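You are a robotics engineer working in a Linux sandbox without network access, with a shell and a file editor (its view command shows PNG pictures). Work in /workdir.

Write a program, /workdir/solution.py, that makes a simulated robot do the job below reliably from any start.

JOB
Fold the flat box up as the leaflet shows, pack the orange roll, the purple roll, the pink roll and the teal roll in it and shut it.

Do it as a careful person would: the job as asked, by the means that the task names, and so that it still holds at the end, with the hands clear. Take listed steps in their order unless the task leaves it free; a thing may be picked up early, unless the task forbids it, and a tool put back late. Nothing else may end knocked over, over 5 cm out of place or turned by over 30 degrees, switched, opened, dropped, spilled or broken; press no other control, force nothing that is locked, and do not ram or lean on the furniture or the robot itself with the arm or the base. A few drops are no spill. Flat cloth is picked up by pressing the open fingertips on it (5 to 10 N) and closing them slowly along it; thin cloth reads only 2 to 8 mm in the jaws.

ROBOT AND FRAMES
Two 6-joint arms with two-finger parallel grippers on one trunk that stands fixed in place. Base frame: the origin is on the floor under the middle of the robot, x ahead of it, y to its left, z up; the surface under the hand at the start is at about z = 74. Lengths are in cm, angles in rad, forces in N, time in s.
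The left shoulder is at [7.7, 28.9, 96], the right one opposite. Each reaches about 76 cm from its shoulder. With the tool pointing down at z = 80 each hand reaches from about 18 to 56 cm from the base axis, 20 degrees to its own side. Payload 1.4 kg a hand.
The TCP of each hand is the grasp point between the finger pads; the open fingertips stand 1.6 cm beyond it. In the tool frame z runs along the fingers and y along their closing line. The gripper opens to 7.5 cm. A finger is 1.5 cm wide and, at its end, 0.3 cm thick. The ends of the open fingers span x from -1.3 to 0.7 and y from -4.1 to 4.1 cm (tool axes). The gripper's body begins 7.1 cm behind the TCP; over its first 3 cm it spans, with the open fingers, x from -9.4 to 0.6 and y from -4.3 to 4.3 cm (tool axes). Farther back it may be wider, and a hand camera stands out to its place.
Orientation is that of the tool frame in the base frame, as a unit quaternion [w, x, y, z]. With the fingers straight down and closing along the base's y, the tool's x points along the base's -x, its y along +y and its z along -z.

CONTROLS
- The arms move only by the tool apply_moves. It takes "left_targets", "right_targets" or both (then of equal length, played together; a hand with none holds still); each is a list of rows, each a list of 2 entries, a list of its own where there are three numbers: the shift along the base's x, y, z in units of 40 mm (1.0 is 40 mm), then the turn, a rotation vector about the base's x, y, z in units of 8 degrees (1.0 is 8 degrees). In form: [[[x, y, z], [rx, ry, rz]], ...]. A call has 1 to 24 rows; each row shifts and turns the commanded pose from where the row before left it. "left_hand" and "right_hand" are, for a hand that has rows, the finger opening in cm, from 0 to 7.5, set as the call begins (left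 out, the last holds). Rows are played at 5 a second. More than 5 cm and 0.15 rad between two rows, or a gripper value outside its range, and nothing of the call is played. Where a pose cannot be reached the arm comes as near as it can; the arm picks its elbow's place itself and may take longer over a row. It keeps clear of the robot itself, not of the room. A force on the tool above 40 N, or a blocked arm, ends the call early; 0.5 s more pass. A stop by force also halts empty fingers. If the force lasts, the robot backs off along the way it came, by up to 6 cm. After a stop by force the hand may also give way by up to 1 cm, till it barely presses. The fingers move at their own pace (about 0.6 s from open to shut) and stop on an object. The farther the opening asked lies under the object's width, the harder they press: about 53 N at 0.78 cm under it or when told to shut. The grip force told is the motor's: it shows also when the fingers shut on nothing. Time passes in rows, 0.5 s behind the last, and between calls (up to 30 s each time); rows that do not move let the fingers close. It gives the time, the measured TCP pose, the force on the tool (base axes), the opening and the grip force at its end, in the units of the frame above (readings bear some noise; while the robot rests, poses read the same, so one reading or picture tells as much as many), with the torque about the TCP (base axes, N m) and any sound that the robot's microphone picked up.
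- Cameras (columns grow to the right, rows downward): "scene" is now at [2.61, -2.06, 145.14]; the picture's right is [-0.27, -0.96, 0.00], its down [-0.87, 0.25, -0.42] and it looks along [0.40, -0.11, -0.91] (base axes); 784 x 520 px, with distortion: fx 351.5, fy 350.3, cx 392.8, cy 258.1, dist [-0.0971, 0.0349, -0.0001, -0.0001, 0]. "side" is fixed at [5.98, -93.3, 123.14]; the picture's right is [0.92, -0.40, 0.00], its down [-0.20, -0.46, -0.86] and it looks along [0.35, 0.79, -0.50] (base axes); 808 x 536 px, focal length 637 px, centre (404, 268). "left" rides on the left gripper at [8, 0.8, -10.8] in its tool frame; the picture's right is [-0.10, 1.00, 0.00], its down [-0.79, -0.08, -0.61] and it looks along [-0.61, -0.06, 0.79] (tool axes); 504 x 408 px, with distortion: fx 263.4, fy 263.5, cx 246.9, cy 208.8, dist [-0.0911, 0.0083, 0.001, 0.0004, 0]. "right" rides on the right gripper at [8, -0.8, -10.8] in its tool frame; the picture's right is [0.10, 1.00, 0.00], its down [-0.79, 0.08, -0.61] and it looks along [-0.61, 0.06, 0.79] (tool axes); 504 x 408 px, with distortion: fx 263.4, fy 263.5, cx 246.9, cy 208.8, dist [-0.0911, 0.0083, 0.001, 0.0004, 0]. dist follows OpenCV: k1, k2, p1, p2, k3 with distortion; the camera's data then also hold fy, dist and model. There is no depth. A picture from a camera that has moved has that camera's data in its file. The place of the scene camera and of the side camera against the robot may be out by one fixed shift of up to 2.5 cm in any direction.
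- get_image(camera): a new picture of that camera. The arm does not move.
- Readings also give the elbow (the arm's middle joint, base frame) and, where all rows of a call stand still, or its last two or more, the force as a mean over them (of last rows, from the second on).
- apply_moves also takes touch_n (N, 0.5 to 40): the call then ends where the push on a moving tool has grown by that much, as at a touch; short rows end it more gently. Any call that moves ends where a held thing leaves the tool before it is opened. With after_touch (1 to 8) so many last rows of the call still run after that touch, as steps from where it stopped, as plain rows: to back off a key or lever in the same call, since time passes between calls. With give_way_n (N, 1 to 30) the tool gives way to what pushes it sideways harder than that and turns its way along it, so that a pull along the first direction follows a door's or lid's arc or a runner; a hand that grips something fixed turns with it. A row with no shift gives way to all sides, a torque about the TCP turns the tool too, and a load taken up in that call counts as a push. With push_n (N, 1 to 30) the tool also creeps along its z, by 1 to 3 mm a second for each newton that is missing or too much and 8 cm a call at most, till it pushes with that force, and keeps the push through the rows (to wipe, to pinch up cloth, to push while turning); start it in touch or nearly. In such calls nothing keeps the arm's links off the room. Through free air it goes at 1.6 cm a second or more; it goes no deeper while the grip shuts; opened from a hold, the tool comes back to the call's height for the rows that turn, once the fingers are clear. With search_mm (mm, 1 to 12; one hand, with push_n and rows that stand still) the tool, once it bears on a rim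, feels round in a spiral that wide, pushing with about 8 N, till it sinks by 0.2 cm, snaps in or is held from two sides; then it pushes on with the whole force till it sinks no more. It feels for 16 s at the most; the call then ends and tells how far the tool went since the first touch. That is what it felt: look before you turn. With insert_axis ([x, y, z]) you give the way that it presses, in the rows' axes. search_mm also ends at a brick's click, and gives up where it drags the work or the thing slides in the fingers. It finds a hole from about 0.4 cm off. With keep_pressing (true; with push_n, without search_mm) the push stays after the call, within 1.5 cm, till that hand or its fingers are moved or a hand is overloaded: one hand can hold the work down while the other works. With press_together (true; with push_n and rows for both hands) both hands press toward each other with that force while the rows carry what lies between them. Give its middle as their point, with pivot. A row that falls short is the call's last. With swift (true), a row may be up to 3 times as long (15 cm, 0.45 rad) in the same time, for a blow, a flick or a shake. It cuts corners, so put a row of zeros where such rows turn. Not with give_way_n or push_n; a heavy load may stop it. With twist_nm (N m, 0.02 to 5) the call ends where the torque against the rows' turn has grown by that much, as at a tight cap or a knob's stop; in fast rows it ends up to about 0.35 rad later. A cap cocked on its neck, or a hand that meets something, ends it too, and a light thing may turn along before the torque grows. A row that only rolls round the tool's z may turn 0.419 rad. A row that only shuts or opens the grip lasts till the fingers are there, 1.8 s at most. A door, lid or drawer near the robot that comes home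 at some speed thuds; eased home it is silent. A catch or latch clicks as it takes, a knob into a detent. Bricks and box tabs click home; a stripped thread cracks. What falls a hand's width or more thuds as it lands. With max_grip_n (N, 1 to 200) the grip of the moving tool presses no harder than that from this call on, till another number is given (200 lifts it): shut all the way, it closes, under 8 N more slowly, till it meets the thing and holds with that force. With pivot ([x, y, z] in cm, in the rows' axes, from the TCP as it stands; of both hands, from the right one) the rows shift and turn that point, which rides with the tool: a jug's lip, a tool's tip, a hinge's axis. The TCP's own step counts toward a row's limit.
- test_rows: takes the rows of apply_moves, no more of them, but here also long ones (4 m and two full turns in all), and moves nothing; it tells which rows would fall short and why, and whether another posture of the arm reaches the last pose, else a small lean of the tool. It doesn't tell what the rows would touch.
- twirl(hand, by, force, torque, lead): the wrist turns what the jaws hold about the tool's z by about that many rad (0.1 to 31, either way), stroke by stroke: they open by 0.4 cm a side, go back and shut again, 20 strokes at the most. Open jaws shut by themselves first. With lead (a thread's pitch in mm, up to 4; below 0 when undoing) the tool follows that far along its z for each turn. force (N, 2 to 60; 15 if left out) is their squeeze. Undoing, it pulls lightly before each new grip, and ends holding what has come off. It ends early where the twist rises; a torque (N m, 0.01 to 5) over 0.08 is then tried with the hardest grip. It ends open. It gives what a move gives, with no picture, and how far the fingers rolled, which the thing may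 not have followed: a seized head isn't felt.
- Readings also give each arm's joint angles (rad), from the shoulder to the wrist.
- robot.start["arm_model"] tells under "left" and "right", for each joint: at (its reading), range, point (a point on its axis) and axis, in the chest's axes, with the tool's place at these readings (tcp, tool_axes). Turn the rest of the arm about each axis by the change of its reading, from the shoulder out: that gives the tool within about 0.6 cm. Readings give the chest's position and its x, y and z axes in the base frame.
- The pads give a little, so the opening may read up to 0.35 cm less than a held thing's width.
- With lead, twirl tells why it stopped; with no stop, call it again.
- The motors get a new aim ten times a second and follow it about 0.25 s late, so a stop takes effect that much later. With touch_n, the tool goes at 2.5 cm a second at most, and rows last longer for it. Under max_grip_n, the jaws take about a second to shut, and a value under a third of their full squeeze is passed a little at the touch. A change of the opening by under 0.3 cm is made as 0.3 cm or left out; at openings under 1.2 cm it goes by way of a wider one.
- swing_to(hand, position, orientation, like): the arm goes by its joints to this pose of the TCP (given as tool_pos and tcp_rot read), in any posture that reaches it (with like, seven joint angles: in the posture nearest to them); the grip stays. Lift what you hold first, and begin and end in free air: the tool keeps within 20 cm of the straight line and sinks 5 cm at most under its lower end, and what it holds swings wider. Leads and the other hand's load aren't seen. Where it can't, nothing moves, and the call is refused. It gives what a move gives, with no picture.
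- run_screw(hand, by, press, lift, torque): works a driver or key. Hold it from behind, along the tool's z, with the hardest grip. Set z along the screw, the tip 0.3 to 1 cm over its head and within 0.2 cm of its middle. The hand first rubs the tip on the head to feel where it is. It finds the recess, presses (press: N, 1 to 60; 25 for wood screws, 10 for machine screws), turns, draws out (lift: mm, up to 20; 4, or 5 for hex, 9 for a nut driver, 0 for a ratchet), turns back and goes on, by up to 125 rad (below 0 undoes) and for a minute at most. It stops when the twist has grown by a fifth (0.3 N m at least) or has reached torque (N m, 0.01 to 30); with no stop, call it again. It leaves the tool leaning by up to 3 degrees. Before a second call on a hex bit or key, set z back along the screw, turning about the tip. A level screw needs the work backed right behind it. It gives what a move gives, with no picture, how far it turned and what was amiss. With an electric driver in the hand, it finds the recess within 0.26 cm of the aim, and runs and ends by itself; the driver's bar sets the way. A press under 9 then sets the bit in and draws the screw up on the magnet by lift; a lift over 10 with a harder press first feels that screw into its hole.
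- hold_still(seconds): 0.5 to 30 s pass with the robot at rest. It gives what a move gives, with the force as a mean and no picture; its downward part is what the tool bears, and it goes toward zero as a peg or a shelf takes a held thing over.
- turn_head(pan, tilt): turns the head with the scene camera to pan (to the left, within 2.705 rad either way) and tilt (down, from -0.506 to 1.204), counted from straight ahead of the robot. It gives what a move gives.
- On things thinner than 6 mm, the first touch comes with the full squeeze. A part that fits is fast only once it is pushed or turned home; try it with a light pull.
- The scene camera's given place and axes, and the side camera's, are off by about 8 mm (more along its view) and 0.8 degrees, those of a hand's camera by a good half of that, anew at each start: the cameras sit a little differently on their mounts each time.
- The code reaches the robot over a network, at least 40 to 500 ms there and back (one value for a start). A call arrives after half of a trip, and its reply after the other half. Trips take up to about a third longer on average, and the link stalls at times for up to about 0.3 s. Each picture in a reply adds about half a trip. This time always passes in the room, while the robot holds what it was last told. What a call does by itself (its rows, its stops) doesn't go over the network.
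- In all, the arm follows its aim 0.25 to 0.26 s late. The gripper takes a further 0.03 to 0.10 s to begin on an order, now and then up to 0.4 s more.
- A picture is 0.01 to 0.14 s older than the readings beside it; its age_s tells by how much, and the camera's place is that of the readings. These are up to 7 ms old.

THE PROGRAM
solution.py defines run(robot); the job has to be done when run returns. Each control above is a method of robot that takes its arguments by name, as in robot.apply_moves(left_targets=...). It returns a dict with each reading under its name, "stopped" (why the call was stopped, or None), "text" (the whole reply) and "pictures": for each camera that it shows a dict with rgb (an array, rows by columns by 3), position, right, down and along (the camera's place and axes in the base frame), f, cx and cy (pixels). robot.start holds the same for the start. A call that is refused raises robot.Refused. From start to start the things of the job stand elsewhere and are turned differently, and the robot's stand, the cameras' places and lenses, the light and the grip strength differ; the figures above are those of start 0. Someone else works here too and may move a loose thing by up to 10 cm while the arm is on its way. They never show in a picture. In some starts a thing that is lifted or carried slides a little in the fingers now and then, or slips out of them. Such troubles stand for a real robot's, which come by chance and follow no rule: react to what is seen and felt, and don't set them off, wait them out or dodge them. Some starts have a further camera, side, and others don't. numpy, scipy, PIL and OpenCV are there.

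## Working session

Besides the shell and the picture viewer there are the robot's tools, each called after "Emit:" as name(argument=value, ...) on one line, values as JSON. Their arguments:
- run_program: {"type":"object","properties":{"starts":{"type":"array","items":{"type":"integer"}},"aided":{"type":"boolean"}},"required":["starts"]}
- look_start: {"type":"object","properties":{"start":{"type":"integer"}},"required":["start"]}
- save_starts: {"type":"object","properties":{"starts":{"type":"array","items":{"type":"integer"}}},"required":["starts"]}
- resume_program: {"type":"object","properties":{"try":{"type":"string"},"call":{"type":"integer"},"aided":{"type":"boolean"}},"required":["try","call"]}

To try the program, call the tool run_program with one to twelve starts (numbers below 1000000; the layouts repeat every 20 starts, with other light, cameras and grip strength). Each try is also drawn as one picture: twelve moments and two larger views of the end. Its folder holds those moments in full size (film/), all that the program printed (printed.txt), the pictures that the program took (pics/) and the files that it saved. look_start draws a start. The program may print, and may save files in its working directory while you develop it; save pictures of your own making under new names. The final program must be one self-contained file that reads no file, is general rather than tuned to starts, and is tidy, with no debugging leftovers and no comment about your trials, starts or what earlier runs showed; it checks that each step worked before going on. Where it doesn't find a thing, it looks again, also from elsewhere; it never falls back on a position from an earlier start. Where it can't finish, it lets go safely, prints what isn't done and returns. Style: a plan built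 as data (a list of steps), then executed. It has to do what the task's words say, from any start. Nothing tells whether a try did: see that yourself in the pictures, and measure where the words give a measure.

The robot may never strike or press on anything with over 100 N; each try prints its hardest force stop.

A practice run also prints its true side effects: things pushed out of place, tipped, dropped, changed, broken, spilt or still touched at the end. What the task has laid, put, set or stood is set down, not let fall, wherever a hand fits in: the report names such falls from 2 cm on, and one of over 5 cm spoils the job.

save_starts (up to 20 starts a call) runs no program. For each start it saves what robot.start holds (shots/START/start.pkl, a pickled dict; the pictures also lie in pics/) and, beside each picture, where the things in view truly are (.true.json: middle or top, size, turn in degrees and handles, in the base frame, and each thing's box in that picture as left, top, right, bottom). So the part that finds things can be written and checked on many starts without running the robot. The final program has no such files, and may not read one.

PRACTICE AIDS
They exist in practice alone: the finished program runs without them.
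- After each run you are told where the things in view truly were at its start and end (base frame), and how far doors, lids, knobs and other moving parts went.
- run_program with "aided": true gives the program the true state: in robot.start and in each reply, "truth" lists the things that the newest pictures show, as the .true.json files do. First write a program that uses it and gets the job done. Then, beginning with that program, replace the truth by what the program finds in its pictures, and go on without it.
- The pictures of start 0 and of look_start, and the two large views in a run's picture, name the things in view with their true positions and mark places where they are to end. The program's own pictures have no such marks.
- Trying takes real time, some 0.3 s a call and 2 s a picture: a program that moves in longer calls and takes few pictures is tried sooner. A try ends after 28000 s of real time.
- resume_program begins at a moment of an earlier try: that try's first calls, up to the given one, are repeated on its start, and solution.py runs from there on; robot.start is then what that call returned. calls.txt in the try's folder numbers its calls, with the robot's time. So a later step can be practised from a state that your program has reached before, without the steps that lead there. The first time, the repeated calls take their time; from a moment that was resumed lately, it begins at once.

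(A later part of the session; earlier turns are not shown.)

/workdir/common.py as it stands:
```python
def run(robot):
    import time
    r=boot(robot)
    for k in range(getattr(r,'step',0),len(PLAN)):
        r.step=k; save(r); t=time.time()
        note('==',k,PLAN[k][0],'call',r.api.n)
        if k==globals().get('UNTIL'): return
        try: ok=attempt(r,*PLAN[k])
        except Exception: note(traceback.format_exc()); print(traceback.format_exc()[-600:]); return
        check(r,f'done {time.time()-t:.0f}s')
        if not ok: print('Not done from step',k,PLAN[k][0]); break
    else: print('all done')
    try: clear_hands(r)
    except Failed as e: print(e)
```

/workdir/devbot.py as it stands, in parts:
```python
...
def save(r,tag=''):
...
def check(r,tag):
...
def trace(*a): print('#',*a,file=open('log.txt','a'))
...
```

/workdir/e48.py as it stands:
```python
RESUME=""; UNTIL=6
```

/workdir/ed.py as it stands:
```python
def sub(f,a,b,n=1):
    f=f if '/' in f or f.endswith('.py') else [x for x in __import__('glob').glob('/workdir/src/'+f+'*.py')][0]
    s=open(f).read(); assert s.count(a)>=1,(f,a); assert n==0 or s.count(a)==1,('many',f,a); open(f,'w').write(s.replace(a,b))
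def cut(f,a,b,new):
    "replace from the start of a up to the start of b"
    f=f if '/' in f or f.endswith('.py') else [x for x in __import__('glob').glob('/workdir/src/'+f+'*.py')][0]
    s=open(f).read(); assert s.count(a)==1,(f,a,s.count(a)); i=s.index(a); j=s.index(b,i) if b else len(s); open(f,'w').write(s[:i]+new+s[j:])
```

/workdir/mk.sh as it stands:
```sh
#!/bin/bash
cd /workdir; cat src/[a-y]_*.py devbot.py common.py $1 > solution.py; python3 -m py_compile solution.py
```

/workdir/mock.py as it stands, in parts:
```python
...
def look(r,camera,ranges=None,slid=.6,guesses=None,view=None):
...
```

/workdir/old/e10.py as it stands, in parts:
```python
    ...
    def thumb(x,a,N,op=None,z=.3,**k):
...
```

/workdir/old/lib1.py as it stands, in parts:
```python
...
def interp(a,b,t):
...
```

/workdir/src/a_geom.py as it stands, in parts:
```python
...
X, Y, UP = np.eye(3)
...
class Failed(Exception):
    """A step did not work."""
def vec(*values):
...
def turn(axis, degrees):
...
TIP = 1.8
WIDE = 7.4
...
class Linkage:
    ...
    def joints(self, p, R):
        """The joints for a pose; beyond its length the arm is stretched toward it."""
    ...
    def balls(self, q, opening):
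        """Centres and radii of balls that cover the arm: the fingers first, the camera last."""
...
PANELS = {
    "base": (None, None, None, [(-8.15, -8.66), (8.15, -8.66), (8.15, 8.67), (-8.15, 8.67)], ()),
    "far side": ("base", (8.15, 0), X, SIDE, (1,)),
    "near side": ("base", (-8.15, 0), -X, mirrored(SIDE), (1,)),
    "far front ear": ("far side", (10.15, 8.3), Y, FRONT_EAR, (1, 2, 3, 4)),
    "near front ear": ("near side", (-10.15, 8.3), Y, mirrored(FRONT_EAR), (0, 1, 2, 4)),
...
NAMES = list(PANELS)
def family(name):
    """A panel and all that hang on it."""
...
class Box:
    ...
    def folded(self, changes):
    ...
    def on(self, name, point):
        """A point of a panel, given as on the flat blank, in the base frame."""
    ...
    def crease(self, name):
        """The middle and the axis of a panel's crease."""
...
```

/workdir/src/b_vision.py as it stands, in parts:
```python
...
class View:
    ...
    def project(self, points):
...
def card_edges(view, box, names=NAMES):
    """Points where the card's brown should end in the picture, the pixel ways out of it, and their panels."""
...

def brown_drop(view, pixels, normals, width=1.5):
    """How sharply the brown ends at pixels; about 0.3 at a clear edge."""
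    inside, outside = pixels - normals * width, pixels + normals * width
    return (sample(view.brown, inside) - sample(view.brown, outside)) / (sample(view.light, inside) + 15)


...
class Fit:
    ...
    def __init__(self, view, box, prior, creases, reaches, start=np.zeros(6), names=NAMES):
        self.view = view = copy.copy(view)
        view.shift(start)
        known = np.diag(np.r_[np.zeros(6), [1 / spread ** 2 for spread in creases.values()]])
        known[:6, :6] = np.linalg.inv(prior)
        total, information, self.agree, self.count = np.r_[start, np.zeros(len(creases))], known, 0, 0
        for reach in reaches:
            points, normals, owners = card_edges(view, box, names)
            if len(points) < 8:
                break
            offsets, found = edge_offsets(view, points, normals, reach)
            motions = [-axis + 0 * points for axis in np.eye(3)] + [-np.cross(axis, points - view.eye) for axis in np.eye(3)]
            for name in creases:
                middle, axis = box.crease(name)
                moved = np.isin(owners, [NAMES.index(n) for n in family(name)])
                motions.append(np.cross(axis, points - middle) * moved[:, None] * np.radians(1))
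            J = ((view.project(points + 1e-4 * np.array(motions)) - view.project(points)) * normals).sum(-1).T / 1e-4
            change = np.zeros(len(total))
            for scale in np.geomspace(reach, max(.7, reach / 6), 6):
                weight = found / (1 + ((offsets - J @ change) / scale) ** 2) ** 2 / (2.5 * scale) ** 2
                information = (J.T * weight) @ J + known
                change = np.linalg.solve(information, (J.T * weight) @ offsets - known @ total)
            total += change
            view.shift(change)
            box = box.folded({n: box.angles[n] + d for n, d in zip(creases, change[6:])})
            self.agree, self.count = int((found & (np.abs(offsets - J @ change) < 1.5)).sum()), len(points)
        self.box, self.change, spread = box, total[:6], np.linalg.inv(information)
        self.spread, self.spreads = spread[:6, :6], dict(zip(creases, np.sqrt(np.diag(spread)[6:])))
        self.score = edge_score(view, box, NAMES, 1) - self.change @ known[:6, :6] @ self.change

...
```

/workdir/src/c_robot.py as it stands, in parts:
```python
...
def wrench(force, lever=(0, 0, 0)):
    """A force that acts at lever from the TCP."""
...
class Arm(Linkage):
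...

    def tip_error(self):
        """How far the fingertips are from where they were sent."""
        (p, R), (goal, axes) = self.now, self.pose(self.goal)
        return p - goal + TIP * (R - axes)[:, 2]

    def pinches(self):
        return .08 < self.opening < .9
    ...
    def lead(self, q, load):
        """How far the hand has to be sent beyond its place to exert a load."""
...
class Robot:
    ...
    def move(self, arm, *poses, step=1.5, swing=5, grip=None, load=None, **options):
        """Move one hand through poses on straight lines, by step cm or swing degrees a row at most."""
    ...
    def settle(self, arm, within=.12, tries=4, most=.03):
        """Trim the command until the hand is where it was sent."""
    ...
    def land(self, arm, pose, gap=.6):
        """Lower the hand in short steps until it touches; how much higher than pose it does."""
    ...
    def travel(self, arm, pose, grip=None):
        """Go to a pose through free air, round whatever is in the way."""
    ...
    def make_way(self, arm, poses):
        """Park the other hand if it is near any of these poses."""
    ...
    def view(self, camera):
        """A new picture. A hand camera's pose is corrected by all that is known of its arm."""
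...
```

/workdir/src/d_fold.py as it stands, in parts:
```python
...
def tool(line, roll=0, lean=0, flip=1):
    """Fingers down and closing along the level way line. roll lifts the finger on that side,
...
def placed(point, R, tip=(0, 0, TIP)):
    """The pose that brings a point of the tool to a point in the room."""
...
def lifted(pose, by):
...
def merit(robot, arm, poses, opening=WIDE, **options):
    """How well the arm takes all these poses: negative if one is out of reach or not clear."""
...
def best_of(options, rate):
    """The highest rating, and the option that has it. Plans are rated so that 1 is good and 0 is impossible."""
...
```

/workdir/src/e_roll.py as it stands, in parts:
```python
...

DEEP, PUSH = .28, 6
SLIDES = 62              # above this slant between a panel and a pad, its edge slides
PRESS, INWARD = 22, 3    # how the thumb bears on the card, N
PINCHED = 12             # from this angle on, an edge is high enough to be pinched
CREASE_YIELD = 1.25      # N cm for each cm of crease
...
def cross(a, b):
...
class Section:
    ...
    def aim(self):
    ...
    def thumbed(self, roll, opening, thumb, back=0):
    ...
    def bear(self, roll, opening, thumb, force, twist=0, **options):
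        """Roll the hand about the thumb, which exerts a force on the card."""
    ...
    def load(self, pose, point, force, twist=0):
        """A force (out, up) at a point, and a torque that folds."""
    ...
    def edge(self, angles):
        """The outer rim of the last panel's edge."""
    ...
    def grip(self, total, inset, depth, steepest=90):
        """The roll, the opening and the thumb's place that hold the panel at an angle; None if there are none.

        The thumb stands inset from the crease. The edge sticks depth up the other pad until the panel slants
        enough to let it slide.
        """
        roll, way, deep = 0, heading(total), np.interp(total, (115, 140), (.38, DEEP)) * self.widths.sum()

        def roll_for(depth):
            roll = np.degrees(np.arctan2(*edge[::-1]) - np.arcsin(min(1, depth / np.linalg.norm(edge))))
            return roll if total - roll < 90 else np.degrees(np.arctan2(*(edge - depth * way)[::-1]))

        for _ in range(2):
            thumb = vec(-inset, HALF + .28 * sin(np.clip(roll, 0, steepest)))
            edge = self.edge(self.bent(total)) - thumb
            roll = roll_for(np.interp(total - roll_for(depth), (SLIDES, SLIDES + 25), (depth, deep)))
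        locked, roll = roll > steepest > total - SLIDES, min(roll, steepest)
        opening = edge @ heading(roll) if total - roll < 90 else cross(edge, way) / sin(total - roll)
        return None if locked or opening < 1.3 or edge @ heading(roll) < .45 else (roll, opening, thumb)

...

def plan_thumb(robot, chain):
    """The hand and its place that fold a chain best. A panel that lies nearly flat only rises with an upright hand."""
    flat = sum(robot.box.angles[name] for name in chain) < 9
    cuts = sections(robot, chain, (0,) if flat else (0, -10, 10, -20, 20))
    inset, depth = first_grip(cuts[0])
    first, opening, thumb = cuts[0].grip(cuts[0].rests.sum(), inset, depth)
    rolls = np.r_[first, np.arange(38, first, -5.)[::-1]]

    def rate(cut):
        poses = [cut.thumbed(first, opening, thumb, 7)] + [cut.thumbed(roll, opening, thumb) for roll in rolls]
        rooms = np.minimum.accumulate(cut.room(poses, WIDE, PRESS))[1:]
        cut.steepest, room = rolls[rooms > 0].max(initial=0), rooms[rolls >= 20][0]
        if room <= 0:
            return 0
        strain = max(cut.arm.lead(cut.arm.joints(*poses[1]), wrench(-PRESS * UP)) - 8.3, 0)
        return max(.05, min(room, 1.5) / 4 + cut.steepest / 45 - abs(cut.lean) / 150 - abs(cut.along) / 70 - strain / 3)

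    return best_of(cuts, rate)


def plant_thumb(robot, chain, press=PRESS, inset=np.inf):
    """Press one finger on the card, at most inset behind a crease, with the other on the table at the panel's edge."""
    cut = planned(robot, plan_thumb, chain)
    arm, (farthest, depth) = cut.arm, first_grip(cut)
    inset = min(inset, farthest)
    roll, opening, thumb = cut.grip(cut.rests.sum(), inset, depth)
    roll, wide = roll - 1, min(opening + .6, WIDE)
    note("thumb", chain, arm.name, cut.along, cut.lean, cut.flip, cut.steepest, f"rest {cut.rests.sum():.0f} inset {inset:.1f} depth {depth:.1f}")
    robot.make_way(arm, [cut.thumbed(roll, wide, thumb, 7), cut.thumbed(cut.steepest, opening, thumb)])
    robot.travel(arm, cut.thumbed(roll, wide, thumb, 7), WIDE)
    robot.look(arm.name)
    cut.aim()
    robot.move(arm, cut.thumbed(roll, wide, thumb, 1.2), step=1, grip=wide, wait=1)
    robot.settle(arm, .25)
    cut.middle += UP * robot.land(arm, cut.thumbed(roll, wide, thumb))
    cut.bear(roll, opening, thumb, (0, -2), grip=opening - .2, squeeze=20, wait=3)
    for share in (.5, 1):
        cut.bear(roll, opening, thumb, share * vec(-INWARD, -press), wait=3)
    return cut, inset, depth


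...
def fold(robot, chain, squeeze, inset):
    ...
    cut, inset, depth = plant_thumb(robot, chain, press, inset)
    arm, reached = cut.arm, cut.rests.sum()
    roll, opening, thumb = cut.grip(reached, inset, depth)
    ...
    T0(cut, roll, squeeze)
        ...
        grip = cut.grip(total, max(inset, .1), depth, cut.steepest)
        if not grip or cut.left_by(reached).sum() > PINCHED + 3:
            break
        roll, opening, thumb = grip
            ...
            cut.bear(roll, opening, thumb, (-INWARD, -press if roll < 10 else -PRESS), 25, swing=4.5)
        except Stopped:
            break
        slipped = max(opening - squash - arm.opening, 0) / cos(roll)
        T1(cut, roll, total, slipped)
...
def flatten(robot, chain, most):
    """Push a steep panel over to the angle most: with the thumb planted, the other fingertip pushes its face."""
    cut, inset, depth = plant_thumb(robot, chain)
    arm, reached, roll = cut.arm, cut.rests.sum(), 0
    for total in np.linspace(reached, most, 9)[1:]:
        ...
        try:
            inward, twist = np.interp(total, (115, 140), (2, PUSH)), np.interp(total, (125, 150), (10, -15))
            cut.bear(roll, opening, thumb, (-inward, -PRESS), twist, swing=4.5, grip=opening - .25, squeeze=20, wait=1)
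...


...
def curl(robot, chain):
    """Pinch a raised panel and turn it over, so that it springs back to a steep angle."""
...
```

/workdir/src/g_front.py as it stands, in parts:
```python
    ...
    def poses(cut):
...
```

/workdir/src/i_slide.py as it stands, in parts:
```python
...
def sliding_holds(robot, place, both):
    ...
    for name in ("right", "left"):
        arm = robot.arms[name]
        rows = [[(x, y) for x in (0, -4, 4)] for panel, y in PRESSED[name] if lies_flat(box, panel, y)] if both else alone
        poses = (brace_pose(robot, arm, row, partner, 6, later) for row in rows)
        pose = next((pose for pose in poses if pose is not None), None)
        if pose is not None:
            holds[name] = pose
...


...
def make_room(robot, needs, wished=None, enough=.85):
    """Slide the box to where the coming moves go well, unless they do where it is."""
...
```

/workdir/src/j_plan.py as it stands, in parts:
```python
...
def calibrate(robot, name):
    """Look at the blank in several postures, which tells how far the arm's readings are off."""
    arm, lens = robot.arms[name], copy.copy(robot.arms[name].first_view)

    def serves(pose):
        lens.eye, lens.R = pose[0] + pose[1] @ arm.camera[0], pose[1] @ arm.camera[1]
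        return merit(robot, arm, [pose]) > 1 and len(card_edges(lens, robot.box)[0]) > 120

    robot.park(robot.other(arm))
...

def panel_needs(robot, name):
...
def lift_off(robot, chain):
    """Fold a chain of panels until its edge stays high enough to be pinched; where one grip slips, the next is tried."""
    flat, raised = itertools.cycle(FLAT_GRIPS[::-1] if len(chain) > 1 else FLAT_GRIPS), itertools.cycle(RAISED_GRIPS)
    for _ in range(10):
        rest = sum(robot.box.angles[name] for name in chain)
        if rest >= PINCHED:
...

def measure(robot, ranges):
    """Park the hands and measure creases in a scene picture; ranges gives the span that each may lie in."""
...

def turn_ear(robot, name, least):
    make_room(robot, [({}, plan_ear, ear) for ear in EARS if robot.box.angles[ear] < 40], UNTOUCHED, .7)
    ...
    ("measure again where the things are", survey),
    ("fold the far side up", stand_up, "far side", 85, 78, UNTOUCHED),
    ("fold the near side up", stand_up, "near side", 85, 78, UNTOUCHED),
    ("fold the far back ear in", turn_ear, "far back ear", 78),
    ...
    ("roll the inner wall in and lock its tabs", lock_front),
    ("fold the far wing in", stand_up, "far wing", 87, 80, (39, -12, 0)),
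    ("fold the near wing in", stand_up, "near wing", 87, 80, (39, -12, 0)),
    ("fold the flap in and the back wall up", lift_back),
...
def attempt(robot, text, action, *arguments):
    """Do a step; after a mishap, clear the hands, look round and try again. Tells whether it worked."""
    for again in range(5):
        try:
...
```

```bash
cd /workdir && cat > p1.py <<'EOF'
from ed import *
cut('b_vision','            motions = [-axis + 0','            change = np.zeros(len(total))','''            J = edge_rates(view, box, points, normals, owners, creases)
''')
sub('b_vision','def brown_drop(','''def edge_rates(view, box, points, normals, owners, creases):
    """How many pixels edge points move outward with the camera's shift and turn, and with a degree of each crease."""
    motions = [-axis + 0 * points for axis in np.eye(3)] + [-np.cross(axis, points - view.eye) for axis in np.eye(3)]
    for name in creases:
        middle, axis = box.crease(name)
        moved = np.isin(owners, [NAMES.index(n) for n in family(name)])
        motions.append(np.cross(axis, points - middle) * moved[:, None] * np.radians(1))
    return ((view.project(points + 1e-4 * np.array(motions)) - view.project(points)) * normals).sum(-1).T / 1e-4


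def brown_drop(''')
sub('c_robot','''    def tip_error(self):
        """How far the fingertips are from where they were sent."""
        (p, R), (goal, axes) = self.now, self.pose(self.goal)
        return p - goal + TIP * (R - axes)[:, 2]

''','''    def lens(self, pose):
        """The hand camera as it would be with the open hand at a pose."""
        lens = copy.copy(self.first_view)
        lens.eye, lens.R = pose[0] + pose[1] @ self.camera[0], pose[1] @ self.camera[1]
        lens.balls = [part[:-4] for part in self.balls(self.joints(*pose), WIDE)]
        return lens

''')
sub('j_plan','''    arm, lens = robot.arms[name], copy.copy(robot.arms[name].first_view)

    def serves(pose):
        lens.eye, lens.R = pose[0] + pose[1] @ arm.camera[0], pose[1] @ arm.camera[1]
        return merit(robot, arm, [pose]) > 1 and len(card_edges(lens, robot.box)[0]) > 120
''','''    arm = robot.arms[name]

    def serves(pose):
        return merit(robot, arm, [pose]) > 1 and len(card_edges(arm.lens(pose), robot.box)[0]) > 110
''')
cut('j_plan','def measure(robot','def turn_ear','''def measure(robot, arm, ranges):
    """Measure creases with a hand camera, from where it tells most about the first; ranges gives the span that each may lie in."""
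    box, name = robot.box, next(iter(ranges))
    creases = [name] + [other for other in NAMES[1:] if other != name and box.angles[other]]
    known = np.diag(np.r_[1, 1, 1, .05, .05, .05, 20, np.full(len(creases) - 1, 4)] ** -2)
    parent = PANELS[name][0]
    middle = (2 * box.on(parent, (*np.mean(PANELS[parent][3], 0), 0)) + box.crease(name)[0]) / 3

    def sharpness(pose, shape):
        lens = arm.lens(pose)
        J = edge_rates(lens, shape, *card_edges(lens, shape), creases)
        return np.linalg.inv(J.T @ J / 9 + known)[6, 6] ** -.5

    def rate(pose):
        shapes = [box.folded({name: angle}) for angle in (box.angles[name] - 10, box.angles[name] + 5)]
        return merit(robot, arm, [pose], touching=()) > 1.5 and min(sharpness(pose, shape) for shape in shapes)

    axes = [tool(turn(UP, angle) @ X, 0, lean) for angle in range(0, 360, 30) for lean in (0, 20, 40)]
    rating, pose = best_of([placed(middle - far * R @ arm.camera[1][:, 2], R, arm.camera[0]) for R in axes for far in (23, 29)], rate)
    if not rating:
        raise Failed(f"no view of the {name}")
    robot.travel(arm, pose, WIDE)
    robot.look(arm.name, ranges, slid=1.5)
    check(robot, f"measured {rating:.1f}")


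def stand_up(robot, name, wanted, least, wished):
    """Fold a panel until it stays upright by itself."""
    make_room(robot, panel_needs(robot, name), wished)
    for tries in range(6):
        lift_off(robot, [name])
        arm = curl(robot, [name]) if robot.box.angles[name] < 48 else flatten(robot, [name], 160)
        measure(robot, arm, {name: (10, 106), **{ear: (-24, 4) for ear in family(name)[1:]}})
        if robot.box.angles[name] >= (wanted if tries < 3 else least):
            return
    raise Failed(f"the {name} does not stay up")


''')
sub('j_plan','"far side", 85, 78','"far side", 83, 77')
sub('j_plan','"near side", 85, 78','"near side", 83, 77')
sub('j_plan','"far wing", 87, 80','"far wing", 84, 78')
sub('j_plan','"near wing", 87, 80','"near wing", 84, 78')
sub('j_plan','for again in range(5)','for again in range(7)')
sub('j_plan','for _ in range(10):\n        rest','for _ in range(12):\n        rest')
sub('e_roll','DEEP, PUSH = .28, 6\n','')
sub('e_roll','(.38, DEEP)','(.38, .28)')
sub('e_roll','PRESS, INWARD = 22, 3    # how the thumb bears on the card, N','PRESS, INWARD = 22, 3    # how the thumb bears on the card, N\nOVERTURNING = vec(-5, -17)      # the same, while it pushes a steep panel over')
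sub('e_roll','PINCHED = 12 ','PINCHED = 14 ')
sub('e_roll','> PINCHED + 3:','> PINCHED + 5:')
cut('e_roll','        strain = max(cut.arm.lead(','        return max(.05','''        if cut.rests.sum() < 40:
            strain = max(cut.arm.lead(cut.arm.joints(*poses[1]), wrench(-PRESS * UP)) - 8.3, 0)
        else:
            rolled = cut.thumbed(min(27, cut.steepest), opening, thumb)
            strain = max(cut.arm.lead(cut.arm.joints(*rolled), cut.load(rolled, thumb, OVERTURNING)) - 10, 0) / 2
''')
sub('e_roll','''        poses = [cut.thumbed(first, opening, thumb, 7)] + [cut''','''        poses = [over_thumb(cut, first, opening, thumb, 7)] + [cut''')
sub('e_roll','def plan_thumb(robot','''def over_thumb(cut, roll, opening, thumb, height):
    """The hand above its place; at a raised panel it keeps further out, so that the outer finger clears the edge."""
    return lifted(cut.thumbed(roll, opening, thumb + vec(min(cut.edge(cut.rests)[1] / 2, 1, -thumb[0] / 3), 0)), height)


def plan_thumb(robot''')
cut('e_roll','    robot.make_way(arm, [cut.thumbed(roll, wide, thumb, 7)','    robot.settle(arm, .25)\n    cut.middle += UP * robot.land(arm, cut.thumbed','''    robot.make_way(arm, [over_thumb(cut, roll, wide, thumb, 7), cut.thumbed(cut.steepest, opening, thumb)])
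    robot.travel(arm, over_thumb(cut, roll, wide, thumb, 7), WIDE)
    robot.look(arm.name)
    cut.aim()
    if depth > 1:
        robot.move(arm, over_thumb(cut, roll, wide, thumb, 4.5), step=1, wait=1)
        robot.settle(arm, .35, 2)
    robot.move(arm, over_thumb(cut, roll, wide, thumb, 1.4), lifted(cut.thumbed(roll, wide, thumb), 1.2), step=1, grip=wide, wait=1)
''')
sub('e_roll','cut, inset, depth = plant_thumb(robot, chain)\n','cut, inset, depth = plant_thumb(robot, chain, -OVERTURNING[1])\n')
cut('e_roll','            inward, twist = np.interp','        except Stopped:\n            break\n        trace(f"total','''            force = np.interp(total, (115, 140), (-2, OVERTURNING[0])), OVERTURNING[1]
            twist = np.interp(total, (125, 150), (10, -15))
            cut.bear(roll, opening, thumb, force, twist, swing=4.5, grip=opening - .25, squeeze=20, wait=1)
''')
sub('e_roll','''        except Stopped:
            break
        trace(f"total''','''        except Stopped:
            break
        trace(f"total''')
sub('e42.py','RESUME=""','RESUME=""')
sub('common.py',"r.step=k; save(r); t=time.time()","r.step=k; save(r); t=time.time(); c=time.process_time()")
sub('common.py',"f'done {time.time()-t:.0f}s'","f'done {time.time()-t:.0f}s cpu {time.process_time()-c:.0f}'")
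EOF
grep -n "def run" common.py devbot.py; python3 p1.py && ./mk.sh e48.py && export OMP_NUM_THREADS=1 OPENBLAS_NUM_THREADS=1 && cat mock.py && (time python3 mock.py 16 2>&1 | tail -40)
```

```text
common.py:1:def run(robot):
"""Dry run without physics or pictures. usage: mock.py start [call]"""
import sys,pickle,json,glob,os,copy,types,numpy as np,cv2
from scipy.spatial.transform import Rotation as Rt
G={'__name__':'sol'}; exec(compile(open('/workdir/solution.py').read(),'solution.py','exec'),G)
def frames():
    f=sys._getframe()
    while f: yield f; f=f.f_back
def inside(n): return next((f for f in frames() if f.f_code.co_name==n),None)
LEAF={0:(60.5,-21,-6),1:(64.5,-30.5,14),2:(60,-29.5,14),3:(67.5,-12,10),4:(59,-20,0),5:(52.5,-15,14),6:(58.5,-25.5,2),7:(55,-24.5,-2),8:(60,-30,4),9:(64,-18,8)}
class Refused(Exception): pass
class Mock:
    Refused=Refused
    def __init__(s,i):
        s.start=st=pickle.load(open(f'/workdir/shots/{i}/start.pkl','rb')); s.T=T={}
        for f in glob.glob(f'/workdir/shots/{i}/pics/*.true.json'):
            for t in json.load(open(f))['things']: T[t['name']]=t
        st['truth']=[]; s.o={k:copy.deepcopy(v) for k,v in st.items() if k not in('pictures','truth','arm_model')}; s.o['text']=''
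        s.rolls={n[:-5]:np.array(t['centre'][:2]) for n,t in T.items() if n.endswith(' roll')}
    def reply(s):
        r=G.get('CUR'); f=inside('land'); s.o['heard']='click, click' if inside('press_home') else None
        for h,a in r.arms.items():
            p,R=a.pose(a.aim); s.o[h+'_tool_pos']=list(p); s.o[h+'_tcp_rot']=list(np.roll(Rt.from_matrix(R).as_quat(),1)); s.o[h+"_force"]=[0,0,8 if f and f.f_locals.get('height',1)<.1 else 0]; s.o[h+'_torque']=[0,0,0]
        s.o['time_s']+=1; s.o['stopped']=None; return dict(s.o)
    def apply_moves(s,**k):
        for h in('left','right'):
            if h+'_hand' in k: assert h+'_targets' in k; s.o[h+'_opening']=k[h+'_hand'] or (5.2 if inside('carry') and not inside('slide') else .2)
            f=inside('fold')
            if f and h+'_targets' in k and 'opening' in f.f_locals and not inside('lift_thumb'): s.o[h+'_opening']=f.f_locals['opening']-f.f_locals['squash']; s.o[h+'_finger_force']=5
            assert len(k.get(h+'_targets',[]))<=24 and np.isfinite(np.array(k.get(h+'_targets',[0]))).all()
        f=inside('set_down')
        if f and inside('carry'): s.rolls[inside('carry').f_locals['colour']]=(f.f_locals['pose'][0]+f.f_locals['pose'][1]@G['ON_ROLL'])[:2]
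        return s.reply()
    def swing_to(s,**k): return s.reply()
    hold_still=turn_head=swing_to
i=int(sys.argv[1]); m=Mock(i); tb=m.T['flat box']; rng=np.random.default_rng(int(os.environ.get('SEED',0)))
def look(r,camera,ranges=None,slid=.6,guesses=None,view=None):
    r.box=r.box or G['Box']((*tb['centre'][:2],(tb['yaw']+360)%360-180))
    if inside('stand_up') and ranges and inside('stand_up').f_locals['name'].endswith('side'): r.box=r.box.folded({n:min(r.box.angles[n],81) for n in ranges})
    if camera!='scene' and not inside('calibrate'): r.box=G['Box'](r.box.place+rng.normal(0,1,3)*[.1,.1,.4]*(5 if inside('slide') else 1),r.box.angles)
G['Robot'].look=look; G['Robot'].view=lambda r,c:None; G['find_box']=lambda v,k:True; G['find_roll']=lambda v,c,*a:None if a else m.rolls[c]
TR=np.mean(list(m.rolls.values()),0); L=LEAF.get(i,(TR[0]+20,TR[1]-33,5)); G['find_leaflet']=lambda v:(np.array([*L[:2],74.]),-G['turn'](G['UP'],L[2])@G['X'])
os.makedirs(f'/tmp/mock{i}',exist_ok=True); os.chdir(f'/tmp/mock{i}'); G['MOCK']=True; [os.remove(f) for f in glob.glob('*.txt')]
if len(sys.argv)>2:
    H=pickle.load(open(glob.glob(f'/workdir/runs/{G["RESUME"]}*/state.pkl')[0],'rb')); t=[t for t,v in H.items() if pickle.loads(v)['n']==int(sys.argv[2])][0]
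    m.start['time_s']=m.o['time_s']=t
G['run'](m)
real	0m26.059s
user	0m23.762s
sys	0m2.187s
```

```bash
cd /workdir && cat /tmp/mock16/notes.txt | cut -c1-150; export OMP_NUM_THREADS=1 OPENBLAS_NUM_THREADS=1; (python3 mock.py 11 & python3 mock.py 4; wait); for i in 11 4; do grep -v -E "^FOLD" /tmp/mock$i/notes.txt | sed -n '/== 4/,$p' | cut -c1-150; done
```

```text
== 0 find the blank, the rolls and the leaflet call 0
4 done 0s cpu 0 34,-33,5
== 1 measure the right arm call 4
cal right [0. 0. 0. 0. 0. 0.]
10 done 1s cpu 1 34,-33,5
== 2 measure the left arm call 10
cal left [0. 0. 0. 0. 0. 0.]
16 done 1s cpu 1 34,-33,5
== 3 measure again where the things are call 16
20 done 0s cpu 0 34,-33,5
== 4 fold the far side up call 20
thumb ['far side'] right 0 0 1 38.0 rest 0 inset 3.0 depth 0.0
FOLD fs 0>47 est 20 rest S25 | -2:None o6.60 g5 F0 | 1:7.0 o6.58 g5 F0 | 5:14.0 o6.54 g5 F0 | 9:21.0 o6.47 g5 F0 | 13:28.0 o6.37 g5 F0 | 17:35.0 o6.25
curl ['far side'] right 0 10 1 -15.0 55.0 1.4
60 measured 0.7 34,-33,5
thumb ['far side'] right 0 20 1 38.0 rest 79 inset 5.0 depth 2.4
83 measured 0.8 34,-33,5
thumb ['far side'] right 0 20 1 38.0 rest 81 inset 5.1 depth 2.4
106 measured 0.8 34,-33,4
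thumb ['far side'] right 0 20 1 38.0 rest 81 inset 5.1 depth 2.4
129 measured 0.8 34,-33,4
129 done 12s cpu 12 34,-33,4
== 5 fold the near side up call 129
room ['plan_thumb', 'plan_curl', 'plan_thumb'] 0 1 [ 37.5 -20.   -5. ]
slide [ 33.8 -32.8   4.3] [ 37.5 -20.   -5. ] {'right': array([  0., -30.,   0.]), 'left': array([ 0., 15.,  0.])}
thumb ['near side'] right 0 0 1 38.0 rest 0 inset 3.0 depth 0.0
FOLD ns 0>47 est 20 rest S25 | -2:None o6.60 g5 F0 | 1:7.0 o6.58 g5 F0 | 5:14.0 o6.54 g5 F0 | 9:21.0 o6.47 g5 F0 | 13:28.0 o6.37 g5 F0 | 17:35.0 o6.25
curl ['near side'] right 0 -10 1 -10.0 50.0 1.4
191 measured 1.1 37,-20,-4
thumb ['near side'] right 0 0 1 38.0 rest 76 inset 4.9 depth 2.4
213 measured 1.1 37,-20,-3
thumb ['near side'] right 0 0 1 38.0 rest 81 inset 5.1 depth 2.4
236 measured 1.1 37,-20,-3
thumb ['near side'] right 0 0 1 38.0 rest 81 inset 5.1 depth 2.4
259 measured 1.1 37,-20,-3
259 done 11s cpu 11 37,-20,-3
== 6 fold the far back ear in call 259
== 4 fold the far side up call 20
thumb ['far side'] right 0 0 -1 38.0 rest 0 inset 3.0 depth 0.0
curl ['far side'] right 0 0 1 -10.0 60.0 1.4
65 measured 0.7 40,-27,0
thumb ['far side'] right -3 -20 -1 38.0 rest 81 inset 5.1 depth 2.4
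91 measured 0.8 40,-27,0
thumb ['far side'] right -3 -20 -1 38.0 rest 81 inset 5.1 depth 2.4
117 measured 0.8 40,-27,-1
thumb ['far side'] right -3 -20 -1 38.0 rest 81 inset 5.1 depth 2.4
143 measured 0.8 40,-27,-1
143 done 9s cpu 9 40,-27,-1
== 5 fold the near side up call 143
thumb ['near side'] right 0 0 1 38.0 rest 0 inset 3.0 depth 0.0
curl ['near side'] right 0 -10 -1 -20.0 45.0 1.5
185 measured 1.1 40,-27,-1
thumb ['near side'] right 0 0 1 38.0 rest 73 inset 4.8 depth 2.4
208 measured 1.1 40,-27,0
thumb ['near side'] right 0 0 1 38.0 rest 81 inset 5.1 depth 2.4
230 measured 1.1 40,-27,1
thumb ['near side'] right 0 0 1 38.0 rest 81 inset 5.1 depth 2.4
252 measured 1.1 40,-27,2
252 done 13s cpu 13 40,-27,2
== 6 fold the far back ear in call 252
== 4 fold the far side up call 19
thumb ['far side'] right 0 0 -1 38.0 rest 0 inset 3.0 depth 0.0
curl ['far side'] right 0 10 1 -15.0 55.0 1.4
64 measured 0.7 33,-15,23
thumb ['far side'] right -1.5 -20 -1 38.0 rest 79 inset 5.0 depth 2.4
88 measured 0.8 32,-15,23
thumb ['far side'] right 0 -20 -1 38.0 rest 81 inset 5.1 depth 2.4
113 measured 0.8 32,-15,22
thumb ['far side'] right 0 -20 -1 38.0 rest 81 inset 5.1 depth 2.4
138 measured 0.8 33,-15,22
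138 done 10s cpu 10 33,-15,22
== 5 fold the near side up call 138
room ['plan_thumb', 'plan_curl', 'plan_thumb'] 0 1 [ 39. -16.  -5.]
slide [ 32.6 -15.1  22.3] [ 39. -16.  -5.] {'right': array([  0., -30.,   0.]), 'left': array([ 4., 15.,  0.])}
thumb ['near side'] right 0 0 1 38.0 rest 0 inset 3.0 depth 0.0
curl ['near side'] right 1.5 -20 1 -15.0 50.0 1.4
202 measured 1.1 39,-16,-4
thumb ['near side'] right 0 0 1 38.0 rest 76 inset 4.9 depth 2.4
224 measured 1.1 39,-16,-3
thumb ['near side'] right 0 0 1 38.0 rest 81 inset 5.1 depth 2.4
247 measured 1.1 39,-16,-3
thumb ['near side'] right 0 0 1 38.0 rest 81 inset 5.1 depth 2.4
270 measured 1.1 39,-16,-3
270 done 14s cpu 14 39,-16,-3
== 6 fold the far back ear in call 270
```

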